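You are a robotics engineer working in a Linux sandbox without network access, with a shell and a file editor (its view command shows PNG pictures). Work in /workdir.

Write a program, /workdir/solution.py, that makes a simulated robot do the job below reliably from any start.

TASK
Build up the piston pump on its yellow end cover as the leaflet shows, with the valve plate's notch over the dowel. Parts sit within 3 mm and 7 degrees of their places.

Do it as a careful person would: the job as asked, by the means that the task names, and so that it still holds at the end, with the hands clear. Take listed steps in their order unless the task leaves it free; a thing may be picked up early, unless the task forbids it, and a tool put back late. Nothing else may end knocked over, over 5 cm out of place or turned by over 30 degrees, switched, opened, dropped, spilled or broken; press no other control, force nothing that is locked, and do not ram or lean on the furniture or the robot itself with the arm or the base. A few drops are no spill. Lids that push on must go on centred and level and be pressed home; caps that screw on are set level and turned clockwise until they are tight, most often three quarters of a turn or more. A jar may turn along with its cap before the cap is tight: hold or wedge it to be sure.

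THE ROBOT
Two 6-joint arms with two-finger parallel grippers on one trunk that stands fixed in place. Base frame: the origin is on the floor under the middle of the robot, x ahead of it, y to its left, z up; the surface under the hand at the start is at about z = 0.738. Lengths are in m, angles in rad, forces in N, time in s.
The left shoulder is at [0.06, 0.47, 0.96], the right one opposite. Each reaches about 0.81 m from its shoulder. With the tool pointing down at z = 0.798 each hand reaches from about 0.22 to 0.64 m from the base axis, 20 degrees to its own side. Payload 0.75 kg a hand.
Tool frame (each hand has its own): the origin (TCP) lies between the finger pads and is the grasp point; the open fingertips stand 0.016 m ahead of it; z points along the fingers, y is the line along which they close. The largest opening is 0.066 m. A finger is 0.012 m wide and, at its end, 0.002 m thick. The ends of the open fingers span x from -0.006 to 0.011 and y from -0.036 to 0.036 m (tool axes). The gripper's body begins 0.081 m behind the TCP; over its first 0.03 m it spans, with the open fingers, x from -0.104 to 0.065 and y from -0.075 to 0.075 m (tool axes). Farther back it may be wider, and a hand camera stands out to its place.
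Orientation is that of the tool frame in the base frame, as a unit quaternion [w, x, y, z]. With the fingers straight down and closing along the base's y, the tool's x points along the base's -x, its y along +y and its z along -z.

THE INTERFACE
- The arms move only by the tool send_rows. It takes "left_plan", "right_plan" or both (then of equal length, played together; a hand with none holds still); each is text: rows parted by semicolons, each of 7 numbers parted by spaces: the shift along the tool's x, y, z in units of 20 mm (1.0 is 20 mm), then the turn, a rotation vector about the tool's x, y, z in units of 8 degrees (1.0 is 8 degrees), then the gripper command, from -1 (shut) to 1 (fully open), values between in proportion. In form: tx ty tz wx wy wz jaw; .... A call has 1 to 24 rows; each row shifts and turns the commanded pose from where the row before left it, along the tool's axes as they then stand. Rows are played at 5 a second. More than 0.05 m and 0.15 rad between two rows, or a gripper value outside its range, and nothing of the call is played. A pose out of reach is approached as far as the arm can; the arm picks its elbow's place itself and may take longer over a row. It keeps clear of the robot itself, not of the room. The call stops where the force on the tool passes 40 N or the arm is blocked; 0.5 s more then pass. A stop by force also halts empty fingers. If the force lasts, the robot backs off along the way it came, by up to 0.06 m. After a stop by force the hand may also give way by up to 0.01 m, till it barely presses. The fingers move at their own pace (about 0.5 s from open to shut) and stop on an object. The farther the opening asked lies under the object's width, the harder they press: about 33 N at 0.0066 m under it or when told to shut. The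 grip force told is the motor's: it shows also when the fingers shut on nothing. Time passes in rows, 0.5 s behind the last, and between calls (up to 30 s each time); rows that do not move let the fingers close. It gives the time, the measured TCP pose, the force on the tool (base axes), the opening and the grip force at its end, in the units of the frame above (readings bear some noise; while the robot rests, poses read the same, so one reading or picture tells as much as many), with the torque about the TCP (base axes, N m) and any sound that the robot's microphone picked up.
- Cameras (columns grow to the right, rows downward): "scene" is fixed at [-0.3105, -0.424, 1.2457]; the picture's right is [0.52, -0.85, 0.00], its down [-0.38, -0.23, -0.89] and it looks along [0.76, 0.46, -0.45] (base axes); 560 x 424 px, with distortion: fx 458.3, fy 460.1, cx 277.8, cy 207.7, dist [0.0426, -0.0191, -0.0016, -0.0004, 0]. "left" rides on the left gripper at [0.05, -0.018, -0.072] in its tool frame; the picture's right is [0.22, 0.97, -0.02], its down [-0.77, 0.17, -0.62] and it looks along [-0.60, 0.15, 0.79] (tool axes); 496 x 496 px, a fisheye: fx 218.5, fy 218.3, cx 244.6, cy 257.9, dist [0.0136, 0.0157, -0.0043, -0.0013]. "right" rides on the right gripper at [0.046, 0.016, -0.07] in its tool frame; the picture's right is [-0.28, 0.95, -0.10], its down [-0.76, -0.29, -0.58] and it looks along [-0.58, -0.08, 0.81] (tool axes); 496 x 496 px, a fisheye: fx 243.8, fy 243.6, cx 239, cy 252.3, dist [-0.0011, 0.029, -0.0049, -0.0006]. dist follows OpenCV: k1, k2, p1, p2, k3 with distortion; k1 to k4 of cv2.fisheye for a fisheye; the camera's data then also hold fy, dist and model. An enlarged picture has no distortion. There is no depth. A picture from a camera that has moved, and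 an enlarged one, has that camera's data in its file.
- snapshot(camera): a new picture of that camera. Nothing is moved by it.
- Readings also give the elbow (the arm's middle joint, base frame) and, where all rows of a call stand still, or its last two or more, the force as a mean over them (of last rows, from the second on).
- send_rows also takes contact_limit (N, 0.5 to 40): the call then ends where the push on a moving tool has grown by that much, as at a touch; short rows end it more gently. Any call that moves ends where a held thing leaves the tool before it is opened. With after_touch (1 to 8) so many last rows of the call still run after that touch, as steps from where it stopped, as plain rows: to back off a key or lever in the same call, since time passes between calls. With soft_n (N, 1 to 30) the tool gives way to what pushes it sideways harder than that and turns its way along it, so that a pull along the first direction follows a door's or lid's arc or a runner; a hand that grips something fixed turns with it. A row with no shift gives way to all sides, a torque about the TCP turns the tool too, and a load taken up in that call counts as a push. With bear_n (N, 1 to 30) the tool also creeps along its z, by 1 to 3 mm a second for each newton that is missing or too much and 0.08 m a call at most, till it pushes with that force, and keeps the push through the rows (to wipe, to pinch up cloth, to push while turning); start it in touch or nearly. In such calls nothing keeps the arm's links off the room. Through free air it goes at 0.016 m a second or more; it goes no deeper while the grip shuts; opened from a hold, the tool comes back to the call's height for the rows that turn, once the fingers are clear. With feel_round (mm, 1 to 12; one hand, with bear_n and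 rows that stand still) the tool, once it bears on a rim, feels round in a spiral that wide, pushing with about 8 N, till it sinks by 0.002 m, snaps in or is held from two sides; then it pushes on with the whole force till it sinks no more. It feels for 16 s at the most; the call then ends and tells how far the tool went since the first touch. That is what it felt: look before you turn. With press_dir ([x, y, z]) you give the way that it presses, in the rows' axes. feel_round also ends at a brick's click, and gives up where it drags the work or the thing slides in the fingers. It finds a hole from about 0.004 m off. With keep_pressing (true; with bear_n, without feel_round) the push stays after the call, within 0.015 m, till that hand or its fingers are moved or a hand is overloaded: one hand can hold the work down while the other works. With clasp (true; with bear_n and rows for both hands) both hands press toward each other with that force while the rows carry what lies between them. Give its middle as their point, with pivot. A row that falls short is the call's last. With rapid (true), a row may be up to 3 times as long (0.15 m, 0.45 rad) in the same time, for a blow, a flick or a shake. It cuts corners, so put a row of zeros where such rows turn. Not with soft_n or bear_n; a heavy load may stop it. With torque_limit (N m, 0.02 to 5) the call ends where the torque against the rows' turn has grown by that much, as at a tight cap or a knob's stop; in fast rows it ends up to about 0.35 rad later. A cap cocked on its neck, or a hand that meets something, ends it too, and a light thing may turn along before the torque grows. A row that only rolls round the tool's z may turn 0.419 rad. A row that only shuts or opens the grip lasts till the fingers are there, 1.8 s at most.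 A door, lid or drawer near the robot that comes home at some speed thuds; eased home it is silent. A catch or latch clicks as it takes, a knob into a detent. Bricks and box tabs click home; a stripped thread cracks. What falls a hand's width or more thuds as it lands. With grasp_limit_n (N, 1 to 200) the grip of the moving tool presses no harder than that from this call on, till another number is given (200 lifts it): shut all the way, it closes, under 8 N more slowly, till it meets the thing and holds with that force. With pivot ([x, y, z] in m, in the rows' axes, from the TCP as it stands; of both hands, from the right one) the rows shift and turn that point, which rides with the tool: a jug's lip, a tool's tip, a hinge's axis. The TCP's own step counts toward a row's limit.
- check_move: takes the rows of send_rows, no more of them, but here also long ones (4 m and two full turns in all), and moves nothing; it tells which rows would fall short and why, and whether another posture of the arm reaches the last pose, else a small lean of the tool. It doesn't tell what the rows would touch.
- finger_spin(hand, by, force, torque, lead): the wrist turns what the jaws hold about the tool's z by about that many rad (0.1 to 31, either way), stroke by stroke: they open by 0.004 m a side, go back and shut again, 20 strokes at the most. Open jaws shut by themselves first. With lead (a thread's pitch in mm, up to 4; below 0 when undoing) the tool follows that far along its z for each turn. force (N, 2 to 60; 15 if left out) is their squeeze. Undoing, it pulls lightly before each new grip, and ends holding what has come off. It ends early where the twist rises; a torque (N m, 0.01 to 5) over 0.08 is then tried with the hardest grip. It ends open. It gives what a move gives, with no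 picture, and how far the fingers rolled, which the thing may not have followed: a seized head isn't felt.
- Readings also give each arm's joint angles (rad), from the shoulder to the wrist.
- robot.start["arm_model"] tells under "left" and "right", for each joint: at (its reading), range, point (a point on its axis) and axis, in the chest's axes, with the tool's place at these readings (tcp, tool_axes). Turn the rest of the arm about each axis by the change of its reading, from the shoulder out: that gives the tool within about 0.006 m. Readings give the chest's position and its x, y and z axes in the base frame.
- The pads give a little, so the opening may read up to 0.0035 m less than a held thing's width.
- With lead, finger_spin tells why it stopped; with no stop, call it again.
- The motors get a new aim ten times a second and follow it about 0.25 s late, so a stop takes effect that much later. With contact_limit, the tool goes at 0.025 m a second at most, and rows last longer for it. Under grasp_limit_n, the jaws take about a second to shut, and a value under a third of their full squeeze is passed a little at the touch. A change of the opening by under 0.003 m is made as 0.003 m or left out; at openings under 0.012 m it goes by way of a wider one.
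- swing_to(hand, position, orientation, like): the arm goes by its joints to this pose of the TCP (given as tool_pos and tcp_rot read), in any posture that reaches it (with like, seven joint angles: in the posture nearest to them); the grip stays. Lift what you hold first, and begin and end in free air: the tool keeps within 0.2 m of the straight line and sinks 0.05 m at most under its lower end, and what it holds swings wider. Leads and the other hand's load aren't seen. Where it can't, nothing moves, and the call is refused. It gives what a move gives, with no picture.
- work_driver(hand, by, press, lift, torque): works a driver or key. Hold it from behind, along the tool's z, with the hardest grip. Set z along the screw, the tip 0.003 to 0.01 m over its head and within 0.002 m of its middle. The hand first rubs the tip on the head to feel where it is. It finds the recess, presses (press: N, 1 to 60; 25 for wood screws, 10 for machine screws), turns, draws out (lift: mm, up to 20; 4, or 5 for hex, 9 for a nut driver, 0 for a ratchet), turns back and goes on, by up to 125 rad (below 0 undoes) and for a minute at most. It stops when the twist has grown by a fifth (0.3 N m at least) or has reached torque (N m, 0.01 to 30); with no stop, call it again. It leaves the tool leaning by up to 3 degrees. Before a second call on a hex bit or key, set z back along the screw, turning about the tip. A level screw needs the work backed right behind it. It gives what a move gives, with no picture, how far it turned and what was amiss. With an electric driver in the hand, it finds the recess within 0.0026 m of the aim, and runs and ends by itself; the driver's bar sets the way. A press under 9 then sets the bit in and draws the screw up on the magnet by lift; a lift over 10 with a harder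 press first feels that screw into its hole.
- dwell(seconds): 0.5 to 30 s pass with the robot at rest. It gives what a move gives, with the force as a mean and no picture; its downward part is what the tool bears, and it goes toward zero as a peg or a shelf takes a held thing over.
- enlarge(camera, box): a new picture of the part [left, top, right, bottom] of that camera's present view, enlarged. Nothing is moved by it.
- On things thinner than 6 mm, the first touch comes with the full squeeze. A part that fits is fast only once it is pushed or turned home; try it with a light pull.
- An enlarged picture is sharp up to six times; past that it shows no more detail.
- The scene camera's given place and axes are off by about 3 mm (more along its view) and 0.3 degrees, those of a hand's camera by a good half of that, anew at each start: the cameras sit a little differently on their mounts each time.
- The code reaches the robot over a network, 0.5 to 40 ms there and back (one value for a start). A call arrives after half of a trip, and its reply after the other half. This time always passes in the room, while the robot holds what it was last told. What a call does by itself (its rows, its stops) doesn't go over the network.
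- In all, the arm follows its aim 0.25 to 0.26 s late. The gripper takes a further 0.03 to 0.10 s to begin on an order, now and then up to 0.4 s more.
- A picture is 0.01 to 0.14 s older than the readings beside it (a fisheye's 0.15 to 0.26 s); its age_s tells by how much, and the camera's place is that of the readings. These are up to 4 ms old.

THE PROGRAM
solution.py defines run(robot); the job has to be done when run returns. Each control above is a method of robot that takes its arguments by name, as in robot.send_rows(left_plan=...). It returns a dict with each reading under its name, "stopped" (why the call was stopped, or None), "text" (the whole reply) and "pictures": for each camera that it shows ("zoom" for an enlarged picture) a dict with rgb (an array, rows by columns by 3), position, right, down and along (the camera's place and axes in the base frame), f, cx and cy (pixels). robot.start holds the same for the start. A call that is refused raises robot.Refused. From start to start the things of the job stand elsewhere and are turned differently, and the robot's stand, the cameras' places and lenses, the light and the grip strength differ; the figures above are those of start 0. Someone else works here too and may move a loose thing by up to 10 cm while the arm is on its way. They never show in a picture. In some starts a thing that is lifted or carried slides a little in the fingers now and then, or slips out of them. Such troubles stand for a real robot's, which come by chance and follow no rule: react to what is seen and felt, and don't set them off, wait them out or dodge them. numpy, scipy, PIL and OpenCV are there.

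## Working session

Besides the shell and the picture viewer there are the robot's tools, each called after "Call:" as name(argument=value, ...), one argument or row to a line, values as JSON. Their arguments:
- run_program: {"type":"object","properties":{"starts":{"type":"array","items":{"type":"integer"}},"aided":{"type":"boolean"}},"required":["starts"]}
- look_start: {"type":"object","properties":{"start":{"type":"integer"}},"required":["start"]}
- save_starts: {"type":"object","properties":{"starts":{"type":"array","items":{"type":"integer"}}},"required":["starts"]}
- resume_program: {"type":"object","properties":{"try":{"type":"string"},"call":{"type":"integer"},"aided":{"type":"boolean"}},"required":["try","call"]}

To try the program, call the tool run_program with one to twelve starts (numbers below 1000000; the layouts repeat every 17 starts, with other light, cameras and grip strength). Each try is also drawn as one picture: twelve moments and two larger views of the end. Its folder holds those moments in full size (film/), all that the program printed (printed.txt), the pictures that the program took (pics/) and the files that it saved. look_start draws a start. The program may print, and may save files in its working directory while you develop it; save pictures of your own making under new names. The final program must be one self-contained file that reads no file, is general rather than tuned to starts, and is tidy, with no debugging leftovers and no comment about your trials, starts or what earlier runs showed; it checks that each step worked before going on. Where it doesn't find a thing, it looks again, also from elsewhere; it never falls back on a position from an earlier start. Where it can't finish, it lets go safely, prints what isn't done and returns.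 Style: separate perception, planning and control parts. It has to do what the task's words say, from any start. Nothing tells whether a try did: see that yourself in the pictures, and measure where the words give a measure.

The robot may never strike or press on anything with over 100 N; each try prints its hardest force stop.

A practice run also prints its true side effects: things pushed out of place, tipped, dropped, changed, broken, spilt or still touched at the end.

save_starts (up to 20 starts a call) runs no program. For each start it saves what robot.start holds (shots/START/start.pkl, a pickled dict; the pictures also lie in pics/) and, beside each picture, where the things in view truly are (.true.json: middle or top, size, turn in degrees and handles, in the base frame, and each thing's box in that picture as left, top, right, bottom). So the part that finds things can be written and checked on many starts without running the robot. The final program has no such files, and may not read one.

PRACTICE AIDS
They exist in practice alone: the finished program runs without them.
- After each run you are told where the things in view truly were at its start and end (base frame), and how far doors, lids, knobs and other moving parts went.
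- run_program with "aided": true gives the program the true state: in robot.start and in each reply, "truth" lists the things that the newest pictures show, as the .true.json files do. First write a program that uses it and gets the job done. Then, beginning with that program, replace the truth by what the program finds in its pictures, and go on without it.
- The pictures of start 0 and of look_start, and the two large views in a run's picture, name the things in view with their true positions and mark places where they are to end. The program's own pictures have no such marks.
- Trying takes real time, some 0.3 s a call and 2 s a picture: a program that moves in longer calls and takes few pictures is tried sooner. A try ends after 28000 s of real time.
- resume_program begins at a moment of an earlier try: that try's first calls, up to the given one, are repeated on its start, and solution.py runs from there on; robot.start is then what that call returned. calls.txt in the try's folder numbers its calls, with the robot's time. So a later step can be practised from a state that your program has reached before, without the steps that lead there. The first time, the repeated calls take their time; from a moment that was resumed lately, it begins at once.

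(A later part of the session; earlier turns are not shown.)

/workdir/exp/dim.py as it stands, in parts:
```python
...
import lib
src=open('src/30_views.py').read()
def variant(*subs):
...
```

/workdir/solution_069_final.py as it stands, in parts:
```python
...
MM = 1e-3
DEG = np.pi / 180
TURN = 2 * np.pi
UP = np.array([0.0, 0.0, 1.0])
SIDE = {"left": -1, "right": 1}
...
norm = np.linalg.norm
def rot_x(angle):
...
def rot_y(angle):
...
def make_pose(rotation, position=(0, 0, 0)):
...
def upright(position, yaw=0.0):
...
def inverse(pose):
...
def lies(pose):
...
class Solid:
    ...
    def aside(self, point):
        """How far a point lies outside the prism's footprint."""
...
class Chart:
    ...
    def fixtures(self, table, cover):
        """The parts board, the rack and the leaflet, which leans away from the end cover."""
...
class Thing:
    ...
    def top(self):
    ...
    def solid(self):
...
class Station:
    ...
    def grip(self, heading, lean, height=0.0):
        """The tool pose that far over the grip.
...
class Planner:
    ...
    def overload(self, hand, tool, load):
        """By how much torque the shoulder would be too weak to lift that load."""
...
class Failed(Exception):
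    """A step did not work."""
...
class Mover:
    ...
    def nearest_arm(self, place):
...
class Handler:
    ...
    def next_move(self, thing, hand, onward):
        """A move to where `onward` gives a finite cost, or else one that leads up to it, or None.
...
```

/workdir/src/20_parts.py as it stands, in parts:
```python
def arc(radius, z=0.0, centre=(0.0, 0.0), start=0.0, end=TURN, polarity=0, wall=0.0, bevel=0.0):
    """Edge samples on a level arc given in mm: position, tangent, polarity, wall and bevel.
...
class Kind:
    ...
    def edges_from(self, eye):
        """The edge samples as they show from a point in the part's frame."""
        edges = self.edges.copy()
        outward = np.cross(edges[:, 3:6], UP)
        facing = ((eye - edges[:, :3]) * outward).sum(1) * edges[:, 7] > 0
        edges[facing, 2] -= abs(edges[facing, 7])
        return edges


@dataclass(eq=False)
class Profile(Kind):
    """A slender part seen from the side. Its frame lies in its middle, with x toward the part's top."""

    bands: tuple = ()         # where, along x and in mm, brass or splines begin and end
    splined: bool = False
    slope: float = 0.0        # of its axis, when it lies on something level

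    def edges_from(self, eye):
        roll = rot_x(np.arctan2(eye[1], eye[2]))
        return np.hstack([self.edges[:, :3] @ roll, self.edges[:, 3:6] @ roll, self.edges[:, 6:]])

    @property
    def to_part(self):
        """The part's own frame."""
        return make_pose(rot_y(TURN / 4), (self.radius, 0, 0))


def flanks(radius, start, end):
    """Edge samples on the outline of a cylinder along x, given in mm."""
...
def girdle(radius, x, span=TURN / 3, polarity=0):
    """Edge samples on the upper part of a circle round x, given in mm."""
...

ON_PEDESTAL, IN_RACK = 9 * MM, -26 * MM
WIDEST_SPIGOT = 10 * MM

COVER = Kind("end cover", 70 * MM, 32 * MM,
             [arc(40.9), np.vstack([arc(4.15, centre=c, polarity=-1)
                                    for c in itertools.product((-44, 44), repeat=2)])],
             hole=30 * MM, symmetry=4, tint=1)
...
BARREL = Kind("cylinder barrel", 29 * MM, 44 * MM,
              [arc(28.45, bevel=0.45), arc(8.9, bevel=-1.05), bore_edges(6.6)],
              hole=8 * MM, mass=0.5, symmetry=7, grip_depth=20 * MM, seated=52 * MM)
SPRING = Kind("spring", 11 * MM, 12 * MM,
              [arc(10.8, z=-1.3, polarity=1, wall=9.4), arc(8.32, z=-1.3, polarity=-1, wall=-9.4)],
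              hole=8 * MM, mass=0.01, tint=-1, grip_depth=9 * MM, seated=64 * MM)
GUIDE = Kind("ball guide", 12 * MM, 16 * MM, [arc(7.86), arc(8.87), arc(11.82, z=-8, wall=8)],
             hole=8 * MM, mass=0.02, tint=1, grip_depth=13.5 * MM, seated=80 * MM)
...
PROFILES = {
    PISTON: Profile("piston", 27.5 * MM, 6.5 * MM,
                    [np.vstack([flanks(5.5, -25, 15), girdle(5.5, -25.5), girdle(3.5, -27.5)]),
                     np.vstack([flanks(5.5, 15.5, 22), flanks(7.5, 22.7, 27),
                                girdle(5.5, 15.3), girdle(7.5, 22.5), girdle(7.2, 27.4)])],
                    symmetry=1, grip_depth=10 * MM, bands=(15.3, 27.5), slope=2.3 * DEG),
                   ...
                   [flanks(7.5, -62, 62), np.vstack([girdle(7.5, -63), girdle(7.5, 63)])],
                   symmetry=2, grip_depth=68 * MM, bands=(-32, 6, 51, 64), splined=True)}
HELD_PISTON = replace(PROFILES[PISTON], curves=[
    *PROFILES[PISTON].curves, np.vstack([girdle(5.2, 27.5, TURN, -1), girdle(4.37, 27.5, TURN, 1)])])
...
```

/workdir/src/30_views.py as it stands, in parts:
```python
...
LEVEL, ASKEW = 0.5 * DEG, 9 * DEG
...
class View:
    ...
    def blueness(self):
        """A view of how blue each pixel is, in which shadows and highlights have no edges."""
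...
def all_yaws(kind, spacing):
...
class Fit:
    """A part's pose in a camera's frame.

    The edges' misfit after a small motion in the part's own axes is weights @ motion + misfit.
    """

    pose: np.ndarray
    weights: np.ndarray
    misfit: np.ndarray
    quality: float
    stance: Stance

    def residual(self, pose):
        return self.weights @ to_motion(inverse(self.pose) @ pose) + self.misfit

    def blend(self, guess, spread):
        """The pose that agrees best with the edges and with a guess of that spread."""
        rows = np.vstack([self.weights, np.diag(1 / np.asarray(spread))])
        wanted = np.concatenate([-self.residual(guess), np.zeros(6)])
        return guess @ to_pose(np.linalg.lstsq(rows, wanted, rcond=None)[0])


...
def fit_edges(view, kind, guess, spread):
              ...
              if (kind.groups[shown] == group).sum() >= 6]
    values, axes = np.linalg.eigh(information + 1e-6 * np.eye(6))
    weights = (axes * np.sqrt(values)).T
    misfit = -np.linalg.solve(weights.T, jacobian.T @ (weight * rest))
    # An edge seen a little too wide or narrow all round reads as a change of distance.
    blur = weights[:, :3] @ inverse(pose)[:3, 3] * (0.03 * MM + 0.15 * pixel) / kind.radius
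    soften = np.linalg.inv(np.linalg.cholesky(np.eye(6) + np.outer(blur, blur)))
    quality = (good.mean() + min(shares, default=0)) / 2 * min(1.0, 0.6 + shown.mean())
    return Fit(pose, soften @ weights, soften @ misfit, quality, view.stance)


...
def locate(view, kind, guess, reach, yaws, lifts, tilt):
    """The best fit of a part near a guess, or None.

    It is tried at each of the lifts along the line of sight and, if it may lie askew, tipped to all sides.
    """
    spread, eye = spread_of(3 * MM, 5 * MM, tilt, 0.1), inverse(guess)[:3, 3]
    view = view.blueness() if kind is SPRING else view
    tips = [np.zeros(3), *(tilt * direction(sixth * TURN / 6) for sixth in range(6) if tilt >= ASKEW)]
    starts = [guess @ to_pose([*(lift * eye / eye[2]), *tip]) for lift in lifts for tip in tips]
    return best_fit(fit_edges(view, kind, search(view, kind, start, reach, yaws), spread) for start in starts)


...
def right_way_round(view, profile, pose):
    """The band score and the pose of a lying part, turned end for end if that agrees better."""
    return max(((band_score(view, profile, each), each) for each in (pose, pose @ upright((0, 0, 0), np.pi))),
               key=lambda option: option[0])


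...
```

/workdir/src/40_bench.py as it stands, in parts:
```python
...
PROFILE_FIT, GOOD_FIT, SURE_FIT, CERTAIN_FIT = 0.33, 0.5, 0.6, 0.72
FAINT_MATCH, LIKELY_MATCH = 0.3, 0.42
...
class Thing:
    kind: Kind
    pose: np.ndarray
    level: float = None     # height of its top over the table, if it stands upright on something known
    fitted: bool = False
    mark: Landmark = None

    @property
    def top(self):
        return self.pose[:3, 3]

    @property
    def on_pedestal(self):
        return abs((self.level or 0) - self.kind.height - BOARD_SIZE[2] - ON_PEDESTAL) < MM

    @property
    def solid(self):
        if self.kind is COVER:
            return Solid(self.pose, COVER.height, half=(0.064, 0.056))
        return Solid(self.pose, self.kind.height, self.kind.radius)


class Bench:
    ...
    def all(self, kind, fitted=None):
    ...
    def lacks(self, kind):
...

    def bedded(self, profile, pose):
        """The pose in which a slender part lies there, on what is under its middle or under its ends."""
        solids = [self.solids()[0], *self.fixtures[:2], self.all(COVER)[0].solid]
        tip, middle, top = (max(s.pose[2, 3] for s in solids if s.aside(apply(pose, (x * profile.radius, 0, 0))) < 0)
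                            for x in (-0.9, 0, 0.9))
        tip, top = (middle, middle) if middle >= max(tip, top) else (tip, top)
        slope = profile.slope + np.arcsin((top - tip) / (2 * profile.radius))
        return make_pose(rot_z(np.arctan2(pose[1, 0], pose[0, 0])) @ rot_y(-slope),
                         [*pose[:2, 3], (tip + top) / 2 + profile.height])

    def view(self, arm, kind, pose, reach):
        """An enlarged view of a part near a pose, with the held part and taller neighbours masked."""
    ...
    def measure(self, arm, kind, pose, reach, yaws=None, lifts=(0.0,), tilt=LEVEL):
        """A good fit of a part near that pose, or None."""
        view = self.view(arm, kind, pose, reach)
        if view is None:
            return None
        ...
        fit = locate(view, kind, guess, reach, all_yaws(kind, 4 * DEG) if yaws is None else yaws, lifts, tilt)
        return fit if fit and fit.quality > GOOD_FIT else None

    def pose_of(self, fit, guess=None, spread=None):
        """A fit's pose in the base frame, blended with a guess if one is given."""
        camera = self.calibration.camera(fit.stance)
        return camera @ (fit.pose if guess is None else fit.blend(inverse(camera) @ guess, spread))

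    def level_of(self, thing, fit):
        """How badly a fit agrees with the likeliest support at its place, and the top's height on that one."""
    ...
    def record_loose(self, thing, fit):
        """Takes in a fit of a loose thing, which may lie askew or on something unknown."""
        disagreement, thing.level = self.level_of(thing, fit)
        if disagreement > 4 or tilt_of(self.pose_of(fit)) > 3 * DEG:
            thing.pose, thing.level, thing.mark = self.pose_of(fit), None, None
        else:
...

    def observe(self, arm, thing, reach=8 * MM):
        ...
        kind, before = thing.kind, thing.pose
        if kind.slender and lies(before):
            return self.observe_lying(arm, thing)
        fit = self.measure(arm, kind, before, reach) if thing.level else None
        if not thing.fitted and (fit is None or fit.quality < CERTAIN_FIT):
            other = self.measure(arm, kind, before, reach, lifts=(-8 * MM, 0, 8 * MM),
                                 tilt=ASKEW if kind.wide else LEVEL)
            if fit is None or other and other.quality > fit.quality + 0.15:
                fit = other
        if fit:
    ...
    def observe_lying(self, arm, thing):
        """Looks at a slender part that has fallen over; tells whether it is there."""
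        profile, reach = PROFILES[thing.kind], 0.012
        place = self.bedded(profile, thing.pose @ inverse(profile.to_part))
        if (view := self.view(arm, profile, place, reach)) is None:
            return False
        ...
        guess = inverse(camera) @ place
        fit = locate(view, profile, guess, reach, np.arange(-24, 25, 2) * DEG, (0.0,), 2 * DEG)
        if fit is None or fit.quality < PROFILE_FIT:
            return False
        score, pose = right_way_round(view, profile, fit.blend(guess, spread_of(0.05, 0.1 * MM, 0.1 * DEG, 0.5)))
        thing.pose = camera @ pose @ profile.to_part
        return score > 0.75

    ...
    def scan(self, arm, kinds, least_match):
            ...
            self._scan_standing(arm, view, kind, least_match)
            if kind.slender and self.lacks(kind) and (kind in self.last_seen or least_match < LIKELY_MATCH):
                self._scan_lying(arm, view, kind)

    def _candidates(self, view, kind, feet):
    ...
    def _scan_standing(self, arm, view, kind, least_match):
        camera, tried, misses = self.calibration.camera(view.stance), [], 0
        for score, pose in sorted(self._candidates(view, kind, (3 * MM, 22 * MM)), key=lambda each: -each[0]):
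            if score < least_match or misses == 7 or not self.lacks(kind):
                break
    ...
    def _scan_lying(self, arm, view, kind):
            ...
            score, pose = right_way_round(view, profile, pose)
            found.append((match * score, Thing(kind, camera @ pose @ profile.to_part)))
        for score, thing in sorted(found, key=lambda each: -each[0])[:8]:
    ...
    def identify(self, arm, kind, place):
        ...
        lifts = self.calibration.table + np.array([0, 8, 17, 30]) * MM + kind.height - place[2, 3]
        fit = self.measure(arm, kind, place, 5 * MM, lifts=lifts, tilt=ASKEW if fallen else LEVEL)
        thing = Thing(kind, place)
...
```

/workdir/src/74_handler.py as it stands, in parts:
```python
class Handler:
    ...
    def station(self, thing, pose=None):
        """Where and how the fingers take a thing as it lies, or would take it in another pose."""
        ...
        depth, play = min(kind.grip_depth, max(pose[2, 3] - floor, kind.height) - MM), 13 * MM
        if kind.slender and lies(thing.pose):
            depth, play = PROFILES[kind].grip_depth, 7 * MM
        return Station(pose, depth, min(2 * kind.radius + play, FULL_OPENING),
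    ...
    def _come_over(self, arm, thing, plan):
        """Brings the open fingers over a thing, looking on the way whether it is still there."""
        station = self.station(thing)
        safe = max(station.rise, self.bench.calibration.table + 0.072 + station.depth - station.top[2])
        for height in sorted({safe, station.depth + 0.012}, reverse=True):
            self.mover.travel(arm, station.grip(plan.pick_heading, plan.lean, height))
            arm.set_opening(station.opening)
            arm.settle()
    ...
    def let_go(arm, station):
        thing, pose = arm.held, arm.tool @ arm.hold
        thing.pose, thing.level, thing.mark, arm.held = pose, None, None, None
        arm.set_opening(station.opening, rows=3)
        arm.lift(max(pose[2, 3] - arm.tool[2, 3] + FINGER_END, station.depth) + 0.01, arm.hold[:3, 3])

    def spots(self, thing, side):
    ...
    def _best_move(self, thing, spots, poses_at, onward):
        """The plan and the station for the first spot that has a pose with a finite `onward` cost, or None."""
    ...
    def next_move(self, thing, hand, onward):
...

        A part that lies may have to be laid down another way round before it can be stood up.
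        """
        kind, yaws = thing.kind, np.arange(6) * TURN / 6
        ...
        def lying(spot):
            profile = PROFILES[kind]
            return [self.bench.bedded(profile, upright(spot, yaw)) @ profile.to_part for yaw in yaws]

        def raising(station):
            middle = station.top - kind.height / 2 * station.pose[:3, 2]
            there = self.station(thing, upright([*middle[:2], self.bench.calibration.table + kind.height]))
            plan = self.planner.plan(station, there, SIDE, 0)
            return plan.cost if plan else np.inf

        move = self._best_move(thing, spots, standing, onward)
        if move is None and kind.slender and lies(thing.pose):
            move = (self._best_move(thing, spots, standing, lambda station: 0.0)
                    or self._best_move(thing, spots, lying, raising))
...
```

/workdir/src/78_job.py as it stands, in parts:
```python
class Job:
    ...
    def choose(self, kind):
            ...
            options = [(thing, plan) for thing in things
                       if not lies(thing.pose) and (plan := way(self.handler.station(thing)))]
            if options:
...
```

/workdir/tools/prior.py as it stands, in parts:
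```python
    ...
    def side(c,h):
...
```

View /workdir/v/a.png

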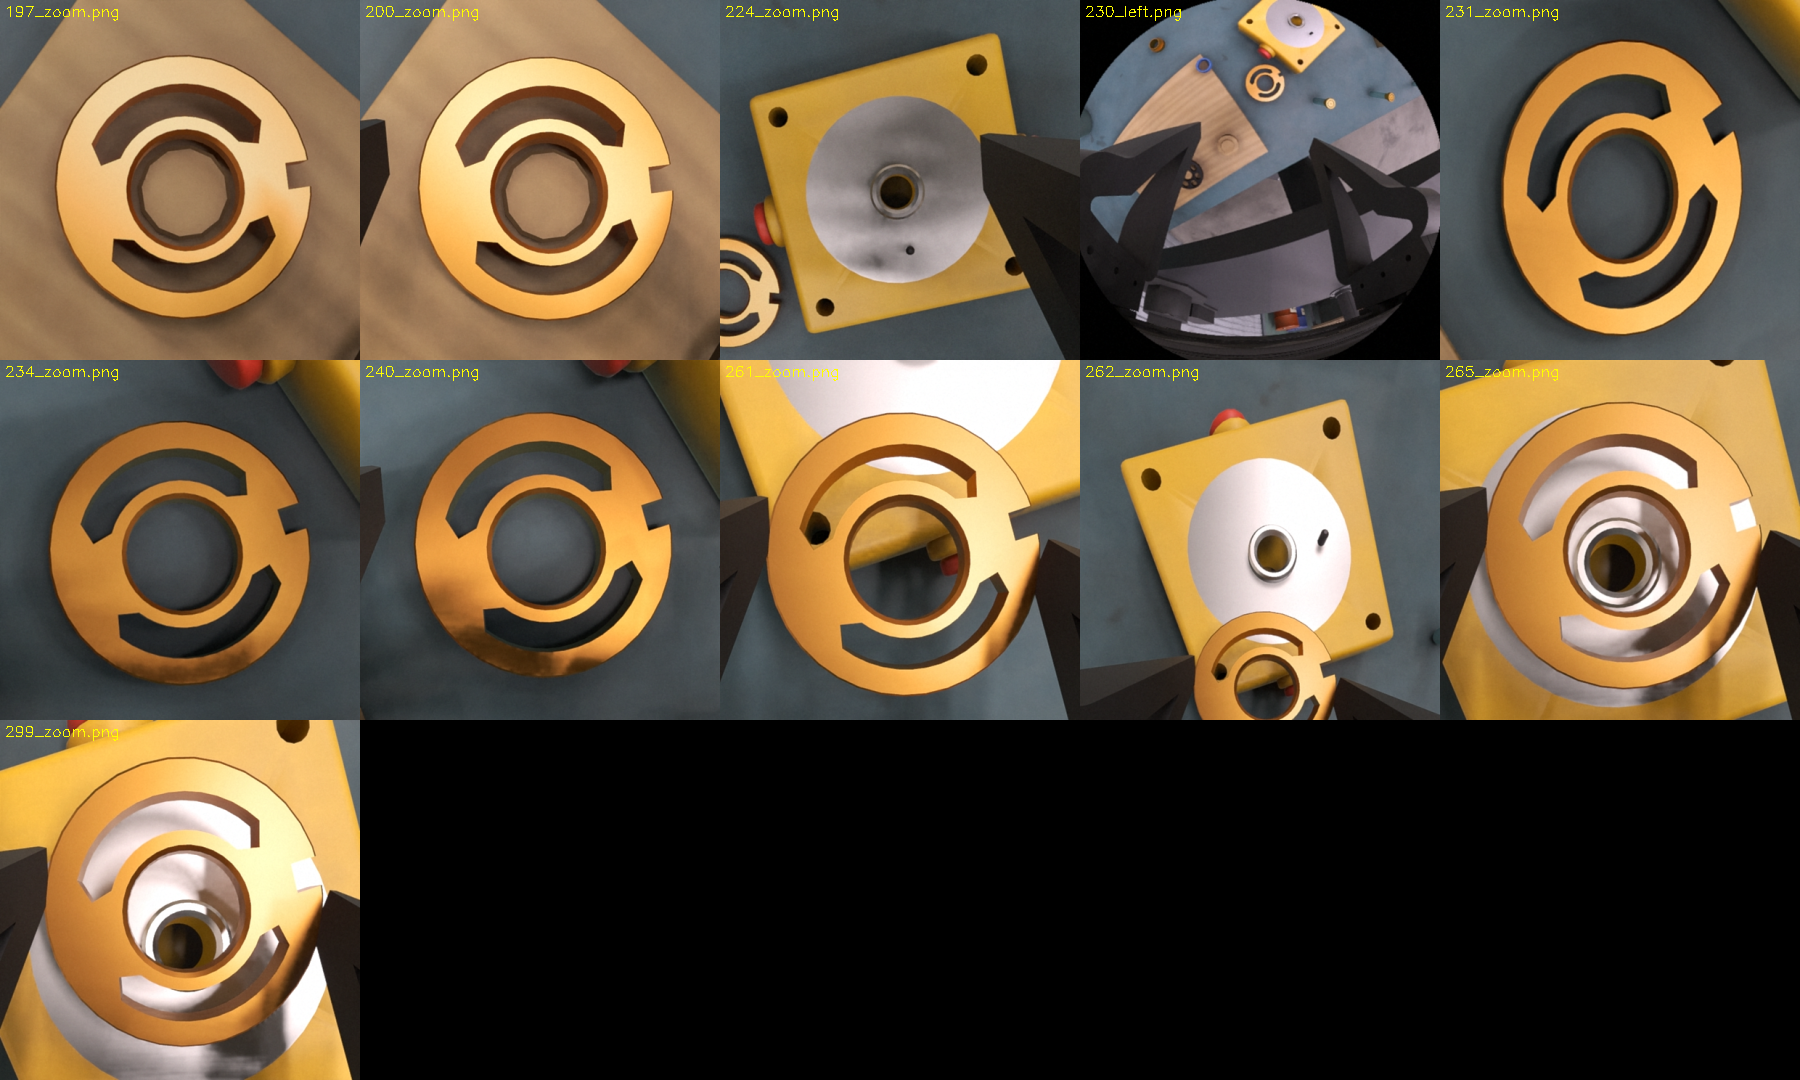

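```bash
cd /workdir && cat tools/lib.py tools/refit.py; python3 - <<'E'
import cv2,numpy as np
d='runs/054_start176/pics/'
a=[cv2.resize(cv2.imread(d+n),(800,800),interpolation=cv2.INTER_CUBIC) for n in ('200_zoom.png','240_zoom.png')]
cv2.imwrite('v/a.png',np.hstack(a))
d='runs/002_start0/pics/'
a=[cv2.imread(d+'%03d_zoom.png'%i) for i in range(1,11)]
print([x.shape for x in a])
a=[cv2.resize(x,(400,300)) for x in a]
cv2.imwrite('v/b.png',np.vstack([np.hstack(a[:5]),np.hstack(a[5:])]))
E
```

```text
import os; os.environ.setdefault('OMP_NUM_THREADS','1'); os.environ.setdefault('OPENBLAS_NUM_THREADS','1')
import glob,sys,pickle,time
sys.path.insert(0,'/workdir/tools')
from mont import mont
for _f in sorted(glob.glob('/workdir/src/[0-8]*.py')): exec(compile(open(_f).read(),_f,'exec'))
np.set_printoptions(precision=2,suppress=True,linewidth=200)
def overlay(view,kind,pose,text=None):
    im=view.rgb.copy();c=view.clear
    im[(cv2.dilate(c,None)-c)>0]=(0,255,255)
    if pose is not None:
        for u in view.lens.project(apply(pose,kind.edges[:,:3])):
            if abs(u).max()<3000: cv2.circle(im,(int(round(u[0]*16)),int(round(u[1]*16))),14,(255,0,255),-1,cv2.LINE_AA,4)
    if text: cv2.putText(im,text,(4,20),0,.65,(0,0,0),4);cv2.putText(im,text,(4,20),0,.65,(255,255,0),2)
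    return im
from fits import *
Q={}
for run in sys.argv[1].split(','):
    d=load(run)
    for e in d['log']:
        if e['t']=='fit' and e['q'] and e['kind']!='end cover' and (len(sys.argv)<3 or e['kind'] in sys.argv[2]):
            f=locate(view(d,e),KINDS[e['kind']],e['guess'],e['reach'],e['yaws'],e['lifts'],e['tilt'])
            Q.setdefault(e['kind'],[]).append('%.2f>%.2f(%.1f)'%(e['q'],f.quality,((e['cam']@f.pose)[2,3]-d['table'])/MM if e['tilt']<.01 else (f.pose-e['guess'])[2,3]/MM) if f else 'None')
for k,v in Q.items(): print(k,*v)
[(420, 560, 3), (420, 560, 3), (420, 560, 3), (420, 560, 3), (420, 560, 3), (420, 560, 3), (420, 560, 3), (420, 560, 3), (420, 560, 3), (420, 560, 3)]
```

View /workdir/v/a.png

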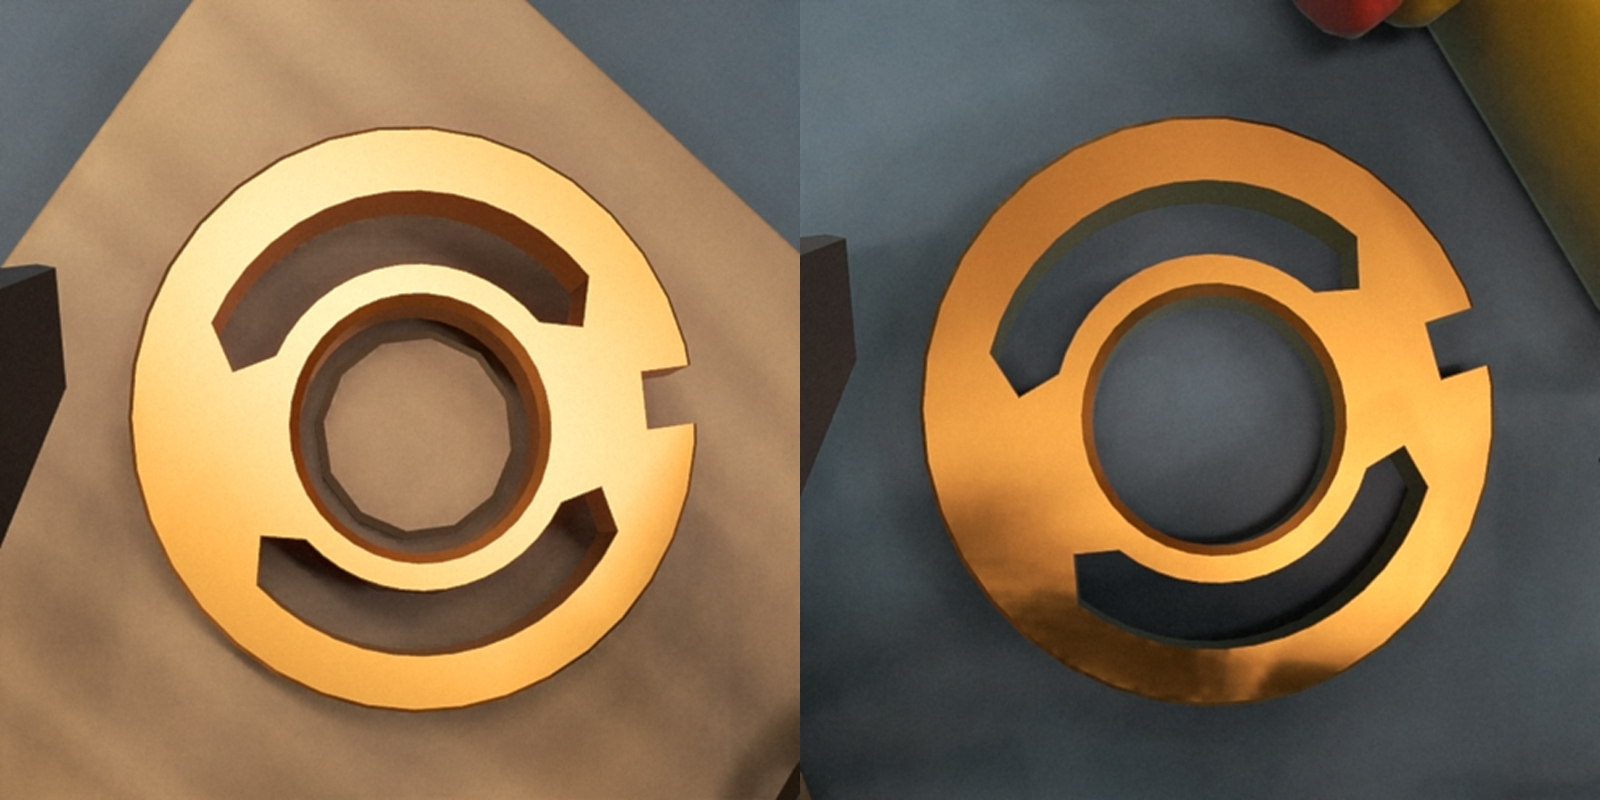

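View /workdir/v/b.png

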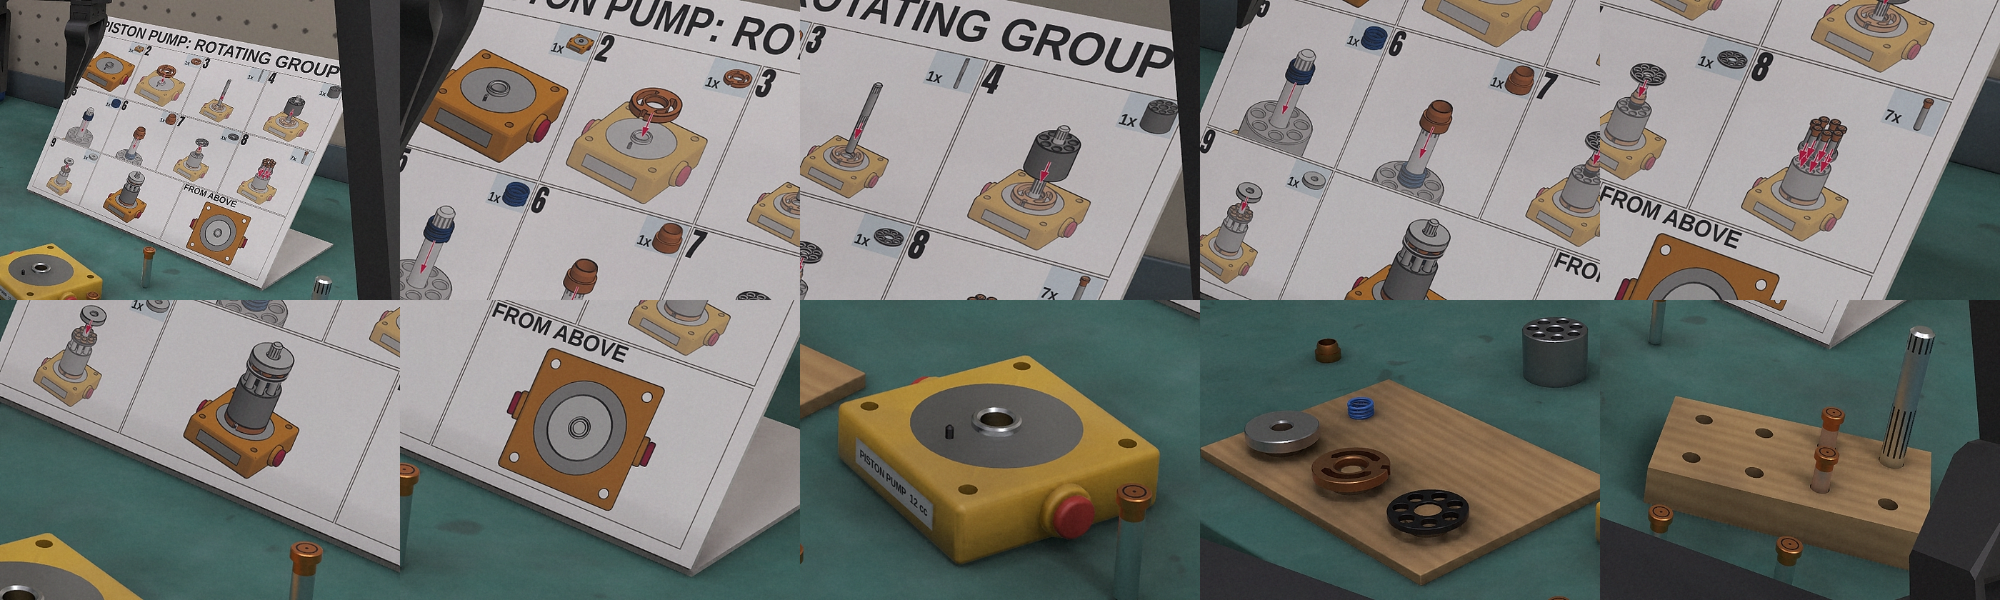

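```bash
cd /workdir && cp -r src exp/src_069 && grep -n "to_part\|slender\|bedded\|Fit(" src/*.py && python3 - <<'E'
from tools.sub import sub
P='20_parts.py'
sub(P,'''        edges[facing, 2] -= abs(edges[facing, 7])
        return edges
''','''        edges[facing, 2] -= abs(edges[facing, 7])
        return edges

    @property
    def from_profile(self):
        """The part's frame in that of its profile."""
        return make_pose(rot_y(TURN / 4), (self.height / 2, 0, 0))

    @property
    def other_end(self):
        return make_pose(rot_x(np.pi), -self.height * UP)
''')
sub(P,'''    """A slender part seen from the side. Its frame''','''    """A part seen from the side. Its frame''')
sub(P,'''        roll = rot_x(np.arctan2(eye[1], eye[2]))
        return np.hstack([self.edges[:, :3] @ roll, self.edges[:, 3:6] @ roll, self.edges[:, 6:]])

    @property
    def to_part(self):
        """The part's own frame."""
        return make_pose(rot_y(TURN / 4), (self.radius, 0, 0))
''','''        roll, points = rot_x(np.arctan2(eye[1], eye[2])), self.edges[:, :3].copy()
        points[:, 2] += self.edges[:, 3] * points[:, 1]**2 / (2 * norm(eye[1:]))
        return np.hstack([points @ roll, self.edges[:, 3:6] @ roll, self.edges[:, 6:]])
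''')
sub(P,'''

ON_PEDESTAL, IN_RACK =''','''

def drum(radius, start, end):
    """The four sides of a short cylinder along x, given in mm."""
    return [*np.split(flanks(radius, start + 1, end - 1), 2), girdle(radius, start), girdle(radius, end)]


ON_PEDESTAL, IN_RACK =''')
sub(P,'''bands=(-32, 6, 51, 64), splined=True)}
''','''bands=(-32, 6, 51, 64), splined=True),
    BARREL: Profile("cylinder barrel", 36.5 * MM, 29 * MM, drum(28.8, -21.8, 21.8), symmetry=2, grip_depth=29 * MM),
    SPRING: Profile("spring", 12.5 * MM, 11 * MM, drum(10.8, -5.8, 5.8), symmetry=2, tint=-1, grip_depth=10 * MM),
    GUIDE: Profile("ball guide", 14.5 * MM, 12 * MM, [*drum(11.85, -7.8, -0.2), girdle(9.2, 7.8)],
                   symmetry=1, tint=1, grip_depth=14 * MM)}
UNDERSIDES = {BARREL: replace(BARREL, curves=BARREL.curves[:2], symmetry=0),
              GUIDE: replace(GUIDE, curves=[arc(7.86), arc(8.95), arc(11.45, bevel=0.45)])}
''')
V='30_views.py'
sub(V,'''    quality: float
    stance: Stance

    def residual''','''    quality: float
    stance: Stance
    kind: Kind

    def residual''')
sub(V,"quality, view.stance)","quality, view.stance, kind)")
sub(V,"view.blueness() if kind is SPRING else view","view.blueness() if kind.tint < 0 else view")
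sub(V,'''    """The band score and the pose of a lying part, turned end for end if that agrees better."""
''','''    """The band score and the pose of a lying part, turned end for end if that agrees better."""
    if not profile.bands:
        return 1.0, pose
''')
B='40_bench.py'
sub(B,'''    fitted: bool = False
    mark: Landmark = None
''','''    fitted: bool = False
    mark: Landmark = None
    inverted: bool = False  # it stands on its head, and the pose is that of its underside
''')
sub(B,'''    def bedded(self, profile, pose):
        """The pose in which a slender part lies there, on what is under its middle or under its ends."""
        solids = [self.solids()[0], *self.fixtures[:2], self.all(COVER)[0].solid]
''','''    def faces(self, kind):
        """The faces that a part may turn upward; one that has been lost may be upside down."""
        fallen = kind in self.last_seen and not self.all(kind, fitted=True)
        return [kind, UNDERSIDES[kind]] if fallen and kind in UNDERSIDES else [kind]

    def bedded(self, kind, pose):
        """The pose of a part's profile when it lies there, on what is under its middle or under its ends."""
        profile, solids = PROFILES[kind], [self.solids()[0], *self.fixtures[:2], self.all(COVER)[0].solid]
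''')
sub(B,"        tip, top = (middle, middle) if middle >= max(tip, top) else (tip, top)\n","        tip, top = (tip, top) if kind.slender and middle < max(tip, top) else (middle, middle)\n")
sub(B,'''        return fit if fit and fit.quality > GOOD_FIT else None

    def pose_of''','''        return fit if fit and fit.quality > GOOD_FIT else None

    def measure_upper_face(self, arm, kind, pose, reach, **leeway):
        """A good fit of that face of a part of which the most edges show, or None."""
        fits = [self.measure(arm, face, pose, reach, **leeway) for face in self.faces(kind)]
        return max(filter(None, fits), key=lambda fit: fit.quality * len(fit.kind.edges), default=None)

    def pose_of''')
sub(B,'''        disagreement, thing.level = self.level_of(thing, fit)
''','''        disagreement, thing.level = self.level_of(thing, fit)
        thing.inverted = fit.kind is not thing.kind
''')
sub(B,"        if kind.slender and lies(before):","        if kind in PROFILES and lies(before):")
sub(B,"        fit = self.measure(arm, kind, before, reach) if thing.level else None","        fit = self.measure_upper_face(arm, kind, before, reach) if thing.level else None")
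sub(B,'''            other = self.measure(arm, kind, before, reach, lifts=(-8 * MM, 0, 8 * MM),
                                 tilt=ASKEW if kind.wide else LEVEL)''','''            other = self.measure_upper_face(arm, kind, before, reach, lifts=(-8 * MM, 0, 8 * MM),
                                            tilt=ASKEW if kind.wide else LEVEL)''')
sub(B,'''        """Looks at a slender part that has fallen over; tells whether it is there."""
        profile, reach = PROFILES[thing.kind], 0.012
        place = self.bedded(profile, thing.pose @ inverse(profile.to_part))
''','''        """Looks at a part that has fallen over; tells whether it is there."""
        kind, profile, reach = thing.kind, PROFILES[thing.kind], 0.012
        place = self.bedded(kind, thing.pose @ inverse(kind.from_profile))
''')
sub(B,'''        fit = locate(view, profile, guess, reach, np.arange(-24, 25, 2) * DEG, (0.0,), 2 * DEG)
        if fit is None or fit.quality < PROFILE_FIT:
''','''        vague = not kind.slender and thing not in self.things
        yaws = all_yaws(profile, 4 * DEG) if vague else np.arange(-24, 25, 2) * DEG
        fit = locate(view, profile, guess, reach, yaws, (0.0,), 2 * DEG)
        if fit is None or fit.quality < (GOOD_FIT if vague else PROFILE_FIT):
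''')
sub(B,"        thing.pose = camera @ pose @ profile.to_part\n","        thing.pose = camera @ pose @ kind.from_profile\n")
sub(B,'''            if kind.slender and self.lacks(kind) and (kind in self.last_seen or least_match < LIKELY_MATCH):
''','''            fallen = kind in self.last_seen or kind.slender and least_match < LIKELY_MATCH
            if fallen and kind in PROFILES and self.lacks(kind):
''')
sub(B,'''        for score, pose in sorted(self._candidates(view, kind, (3 * MM, 22 * MM)), key=lambda each: -each[0]):
''','''        found = [each for face in self.faces(kind) for each in self._candidates(view, face, (3 * MM, 22 * MM))]
        for score, pose in sorted(found, key=lambda each: -each[0]):
''')
sub(B,"Thing(kind, camera @ pose @ profile.to_part)","Thing(kind, camera @ pose @ kind.from_profile)")
sub(B,"        fit = self.measure(arm, kind, place, 5 * MM, lifts=lifts,","        fit = self.measure_upper_face(arm, kind, place, 5 * MM, lifts=lifts,")
H='74_handler.py'
sub(H,"        if kind.slender and lies(thing.pose):\n            depth","        if kind in PROFILES and lies(thing.pose):\n            depth")
sub(H,'''        station = self.station(thing)
        safe =''','''        station, inverted = self.station(thing), thing.inverted
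        safe =''')
sub(H,'''            station = self.station(thing)
        return station
''','''            station = self.station(thing)
        if thing.inverted != inverted:
            raise Failed(f"the {thing.kind.name} is the other way up")
        return station
''')
sub(H,'''        A part that lies may have to be laid down another way round before it can be stood up.
''','''        Before a part can be stood up, it is laid on its side if it is upside down, or another way round if need be.
''')
sub(H,'''            profile = PROFILES[kind]
            return [self.bench.bedded(profile, upright(spot, yaw)) @ profile.to_part for yaw in yaws]

        def raising(station):
            middle = station.top - kind.height / 2 * station.pose[:3, 2]
            there = self.station(thing, upright([*middle[:2], self.bench.calibration.table + kind.height]))
            plan = self.planner.plan(station, there, SIDE, 0)
            return plan.cost if plan else np.inf

        move = self._best_move(thing, spots, standing, onward)
        if move is None and kind.slender and lies(thing.pose):
''','''            return [self.bench.bedded(kind, upright(spot, yaw)) @ kind.from_profile for yaw in yaws]

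        def raising(station):
            middle = station.top - kind.height / 2 * station.pose[:3, 2]
            here = self.station(thing, station.pose @ kind.other_end) if thing.inverted else station
            there = self.station(thing, upright([*middle[:2], self.bench.calibration.table + kind.height]))
            plan = self.planner.plan(here, there, SIDE, 0)
            return plan.cost if plan else np.inf

        if thing.inverted:
            return self._best_move(thing, spots, lying, raising)
        move = self._best_move(thing, spots, standing, onward)
        if move is None and kind in PROFILES and lies(thing.pose):
''')
sub(H,'''        thing.pose, thing.level, thing.mark, arm.held = pose, None, None, None
''','''        thing.pose, thing.level, thing.mark, arm.held = pose, None, None, None
        if thing.inverted and lies(pose):
            thing.pose, thing.inverted = pose @ thing.kind.other_end, False
''')
sub('78_job.py',"if not lies(thing.pose) and (plan","if not (lies(thing.pose) or thing.inverted) and (plan")
E
tools/build.sh; python3 tools/lint.py; cat tools/ck.py tools/fits.py; ls runs/066_start249/*.pkl | head -30
```

```text
src/20_parts.py:59:        self.slender = self.height > 4 * self.radius
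src/20_parts.py:72:    """A slender part seen from the side. Its frame lies in its middle, with x toward the part's top."""
src/20_parts.py:83:    def to_part(self):
src/30_views.py:286:    return Fit(pose, soften @ weights, soften @ misfit, quality, view.stance)
src/40_bench.py:68:    def bedded(self, profile, pose):
src/40_bench.py:69:        """The pose in which a slender part lies there, on what is under its middle or under its ends."""
src/40_bench.py:140:        if kind.slender and lies(before):
src/40_bench.py:155:        """Looks at a slender part that has fallen over; tells whether it is there."""
src/40_bench.py:157:        place = self.bedded(profile, thing.pose @ inverse(profile.to_part))
src/40_bench.py:166:        thing.pose = camera @ pose @ profile.to_part
src/40_bench.py:216:                         (0.3 if kind.slender else 4) * DEG)
src/40_bench.py:247:            if kind.slender and self.lacks(kind) and (kind in self.last_seen or least_match < LIKELY_MATCH):
src/40_bench.py:278:            found.append((match * score, Thing(kind, camera @ pose @ profile.to_part)))
src/74_handler.py:18:        if kind.slender and lies(thing.pose):
src/74_handler.py:151:            return [self.bench.bedded(profile, upright(spot, yaw)) @ profile.to_part for yaw in yaws]
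src/74_handler.py:160:        if move is None and kind.slender and lies(thing.pose):
src/76_fitter.py:57:        An arm that bears down slides outward. A slender part, which may hang askew, is tried all round.
2798 solution.py
undefined top self
unused ['run']
unknown attrs {'heappop', 'as_quat', 'from_quat', 'heappush', 'cache', 'as_matrix', 'Refused', 'from_matrix'}
long []
from tools.lib import *
import tools.lib as _l
class _U(pickle.Unpickler):
    def persistent_load(s,n): return getattr(_l,n,None)
def ck(run,call=None):
    fs=sorted(glob.glob(f'/workdir/runs/{run}/ck_*.pkl'),key=lambda f:int(f.split('_')[-1][:-4]))
    return _U(open(fs[-1] if call is None else fs[0] if call==0 else f'/workdir/runs/{run}/ck_{call}.pkl','rb')).load()
from lib import *
from PIL import Image
KINDS={k.name:k for k in list(globals().values()) if isinstance(k,Kind)}
KINDS.update({'rotor%d'%i:k for i,k in enumerate(ROTORS)})
def load(run):
    run=glob.glob(f'/workdir/runs/{run}')[0];d=pickle.load(open(run+'/log.pkl','rb'));d['run']=run;return d
def pic(d,p):
    if 'files' not in d:
        F=sorted((f for f in glob.glob(d['run']+'/pics/*.png') if '/000_' not in f),key=lambda f:int(f.split('/')[-1].split('_')[0]))
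        C=d.get('piccalls') or [x['pic']['call'] for x in d['log'] if x['t']=='view'];d['files']=dict(zip(C[::-1],F[::-1]))
    return dict(p,rgb=np.array(Image.open(d['files'][p['call']]).convert('RGB')))
def view(d,e):
    v=[x for x in d['log'] if x['t']=='view' and x['pic']['call']==e['pic']['call']][0]
    V=View(pic(d,v['pic']),Stance(v['hand'],v['joints'],v['load']),v['mount'],v['op'],v.get('plane',inverse(v['cam'])@upright(v['table']*UP)))
    if 'clear' in e: V.clear=cv2.imdecode(e['clear'],0)
    return V
if __name__=='__main__':
    ims=[]
    for run in sys.argv[1].split(','):
        d=load(run);sel=sys.argv[2]
        for e in d['log']:
            if e['t']=='fit' and eval(sel,dict(c=e['pic']['call'],q=e['q'] or 0,k=e['kind'],tilt=e['tilt']/DEG)):
                ims.append(overlay(view(d,e),KINDS[e['kind']],e['pose'],'%s %d %s %.2f'%(run.split('start')[-1],e['pic']['call'],e['kind'],e['q'] or 0)))
    print(len(ims));mont(ims[:20],'/workdir/v/a.png',4 if len(ims)<=12 else 5,400 if len(ims)<=12 else 330)
runs/066_start249/ck_1070.pkl
runs/066_start249/ck_1165.pkl
runs/066_start249/ck_127.pkl
runs/066_start249/ck_1277.pkl
runs/066_start249/ck_185.pkl
runs/066_start249/ck_275.pkl
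runs/066_start249/ck_299.pkl
runs/066_start249/ck_312.pkl
runs/066_start249/ck_381.pkl
runs/066_start249/ck_432.pkl
runs/066_start249/ck_494.pkl
runs/066_start249/ck_549.pkl
runs/066_start249/ck_644.pkl
runs/066_start249/ck_752.pkl
runs/066_start249/ck_862.pkl
runs/066_start249/ck_964.pkl
runs/066_start249/log.pkl
```

```bash
cd /workdir && cat > tools/turn.py <<'E'
from tools.ck import *
import re
rng=np.random.default_rng(int(sys.argv[1]))
runs=sorted(glob.glob('runs/06[56]_*'))
def at(run,kind):
    c=[l.split()[0] for l in open(run+'/trace.txt') if 'CHECKPOINT ck '+kind.name in l]
    return ck(run[5:],int(c[0])) if c else None
for n in range(int(sys.argv[2])):
    kind,mode=[(BARREL,'inv'),(BARREL,'lie'),(GUIDE,'inv'),(GUIDE,'lie'),(SPRING,'lie')][n%5]
    run=runs[rng.integers(len(runs))];j=at(run,kind)
    if not j: continue
    b,h=j.bench,j.handler;t=b.all(kind)[0];c=b.all(COVER)[0]
    for _ in range(99):
        p=t.top+(c.top-t.top)*rng.uniform(0,.7)+rng.normal(0,.04,3)
        if p[0]>.3 and all(o.solid.aside(p)>kind.radius+8*MM for o in b.things if o is not t) and all(abs(f.aside(p))>kind.radius for f in b.fixtures[:2]): break
    z=max([b.calibration.table]+[f.pose[2,3] for f in b.fixtures[:2] if f.aside(p)<0])
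    if mode=='inv': t.pose=upright([*p[:2],z+kind.height]);t.inverted=True
    else: t.pose=b.bedded(kind,upright(p,rng.uniform(0,TURN)))@kind.from_profile
    t.level=None
    def onward(st):
        pl=j.planner.plan(st,j.pump.station(kind),SIDE,kind.symmetry);return pl.cost if pl else np.inf
    out=[];t0=time.process_time()
    for k in range(4):
        if not(lies(t.pose) or t.inverted) and np.isfinite(onward(h.station(t))): out.append('OK');break
        m=h.next_move(t,j.mover.nearest_arm(t.top).hand,onward)
        if not m: out.append('NONE');break
        pl,there=m;st=h.station(t)
        out.append('%s L%.0f c%.1f o%.1f/%.1f %s %s'%(pl.hand[0],pl.lean/DEG,pl.cost,j.planner.overload(pl.hand,st.grip(pl.pick_heading,pl.lean),kind.mass),j.planner.overload(pl.hand,there.grip(pl.place_heading,pl.lean),kind.mass),'lie' if lies(there.pose) else 'up',there.top[:2]))
        t.pose=there.pose
        if t.inverted: t.pose,t.inverted=t.pose@kind.other_end,False
    print(run[-3:],kind.name[:6],mode,p[:2],*out,'%.0fs'%(time.process_time()-t0),sep=' | ',flush=True)
E
(timeout 500 python3 -m tools.turn 1 20 > /tmp/a.txt 2>&1 &) ; timeout 500 python3 -m tools.turn 2 20; sleep 5; cat /tmp/a.txt
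```

```text
250 | cylind | inv | [ 0.34 -0.07] | r L0 c1.4 o0.0/0.0 lie [ 0.42 -0.18] | r L-41 c1.7 o0.0/0.0 up [ 0.41 -0.2 ] | OK | 5s
237 | cylind | lie | [0.54 0.11] | l L-51 c2.3 o0.9/0.0 up [0.31 0.4 ] | OK | 1s
248 | ball g | inv | [0.49 0.28] | l L0 c3.0 o0.0/0.0 lie [0.28 0.06] | l L-51 c2.5 o0.0/0.0 up [0.25 0.18] | OK | 2s
250 | ball g | lie | [0.33 0.13] | l L-51 c1.9 o0.0/0.0 up [0.31 0.12] | OK | 1s
237 | spring | lie | [0.72 0.14] | NONE | 1s
233 | cylind | inv | [0.36 0.  ] | l L39 c0.4 o0.0/0.0 lie [0.32 0.08] | l L-51 c0.3 o0.0/0.0 up [0.33 0.1 ] | OK | 3s
247 | cylind | lie | [0.55 0.2 ] | l L-57 c1.3 o0.0/0.0 up [0.31 0.04] | OK | 2s
241 | ball g | inv | [0.52 0.11] | l L0 c4.3 o0.0/0.0 lie [0.27 0.15] | l L-51 c2.1 o0.0/0.0 up [0.27 0.14] | OK | 2s
237 | ball g | lie | [ 0.45 -0.  ] | r L117 c1.3 o0.0/0.0 lie [ 0.37 -0.07] | r L-51 c2.7 o0.0/0.0 up [ 0.37 -0.06] | OK | 2s
232 | spring | lie | [0.57 0.19] | l L-51 c2.3 o0.0/0.0 up [0.57 0.28] | OK | 1s
235 | cylind | inv | [ 0.35 -0.05] | r L33 c0.3 o0.0/0.0 lie [ 0.34 -0.06] | r L-57 c1.4 o0.4/0.0 up [ 0.33 -0.04] | OK | 3s
248 | cylind | lie | [0.49 0.18] | l L-57 c4.3 o0.5/0.0 up [0.25 0.22] | OK | 1s
246 | ball g | inv | [0.57 0.09] | l L39 c3.3 o0.0/0.0 lie [0.51 0.23] | l L-51 c2.0 o0.0/0.0 up [0.51 0.22] | OK | 1s
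248 | ball g | lie | [0.51 0.25] | l L-70 c2.2 o0.0/0.0 lie [0.25 0.17] | l L-51 c2.1 o0.0/0.0 up [0.25 0.18] | OK | 3s
250 | spring | lie | [0.53 0.06] | NONE | 1s
246 | cylind | inv | [0.35 0.26] | l L33 c0.2 o0.0/0.0 lie [0.5  0.32] | l L-57 c0.2 o0.0/0.0 up [0.49 0.3 ] | OK | 2s
236 | cylind | lie | [0.57 0.06] | NONE | 1s
246 | ball g | inv | [0.65 0.16] | l L44 c3.4 o0.0/0.0 lie [0.51 0.23] | l L-51 c2.0 o0.0/0.0 up [0.51 0.22] | OK | 1s
254 | ball g | lie | [0.35 0.01] | l L110 c1.1 o0.0/0.0 lie [0.29 0.11] | l L-51 c2.9 o0.0/0.0 up [ 0.33 -0.02] | OK | 4s
248 | spring | lie | [0.37 0.04] | l L-57 c1.5 o0.0/0.0 lie [0.25 0.17] | l L-51 c2.3 o0.0/0.0 up [0.25 0.18] | OK | 5s
248 | cylind | inv | [0.48 0.13] | l L0 c2.0 o0.0/0.0 lie [0.24 0.24] | l L-51 c0.5 o0.0/0.0 up [0.25 0.22] | OK | 2s
239 | cylind | lie | [0.4  0.42] | l L-57 c0.3 o0.0/0.0 up [0.59 0.22] | OK | 1s
233 | ball g | inv | [0.4  0.14] | l L39 c1.7 o0.0/0.0 lie [0.37 0.17] | l L-51 c1.9 o0.0/0.0 up [0.37 0.18] | OK | 3s
238 | ball g | lie | [ 0.39 -0.01] | l L-51 c3.2 o0.0/0.0 up [0.33 0.  ] | OK | 1s
246 | spring | lie | [0.48 0.11] | l L129 c2.6 o0.0/0.0 lie [0.49 0.25] | l L-51 c2.1 o0.0/0.0 up [0.49 0.26] | OK | 2s
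234 | cylind | inv | [0.34 0.01] | l L44 c1.0 o0.0/0.0 lie [0.32 0.08] | l L-57 c0.2 o0.0/0.0 up [0.33 0.1 ] | OK | 4s
250 | cylind | lie | [ 0.33 -0.06] | r L90 c1.7 o0.0/0.0 lie [ 0.4  -0.22] | r L-41 c1.7 o0.0/0.0 up [ 0.41 -0.2 ] | OK | 5s
244 | ball g | inv | [0.43 0.09] | l L39 c2.0 o0.0/0.0 lie [0.53 0.33] | l L-51 c1.9 o0.0/0.0 up [0.53 0.32] | OK | 2s
242 | ball g | lie | [0.6  0.24] | l L117 c1.6 o0.0/0.0 lie [0.37 0.43] | l L-51 c2.2 o0.0/0.0 up [ 0.33 -0.02] | OK | 2s
251 | spring | lie | [0.56 0.08] | l L-46 c3.8 o0.0/0.0 up [0.29 0.08] | OK | 1s
240 | cylind | inv | [0.44 0.29] | l L33 c0.1 o0.0/0.0 lie [0.34 0.46] | l L-57 c0.5 o0.0/0.0 up [0.63 0.28] | OK | 3s
247 | cylind | lie | [0.59 0.04] | NONE | 1s
247 | ball g | lie | [0.45 0.06] | l L123 c0.6 o0.0/0.0 lie [0.31 0.05] | l L-51 c2.3 o0.0/0.0 up [0.31 0.06] | OK | 2s
240 | spring | lie | [0.67 0.01] | NONE | 1s
242 | cylind | inv | [0.47 0.14] | l L0 c2.5 o0.0/0.4 lie [ 0.32 -0.  ] | r L-57 c0.2 o0.0/0.0 up [ 0.33 -0.12] | OK | 3s
244 | cylind | lie | [0.59 0.35] | l L-57 c0.8 o0.3/0.0 up [0.53 0.34] | OK | 1s
250 | ball g | inv | [0.36 0.04] | l L39 c2.0 o0.0/0.0 lie [0.31 0.11] | l L-51 c2.0 o0.0/0.0 up [0.31 0.12] | OK | 2s
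245 | ball g | lie | [0.44 0.09] | l L117 c1.2 o0.0/0.0 lie [0.33 0.11] | l L-51 c2.1 o0.0/0.0 up [0.33 0.12] | OK | 3s
```

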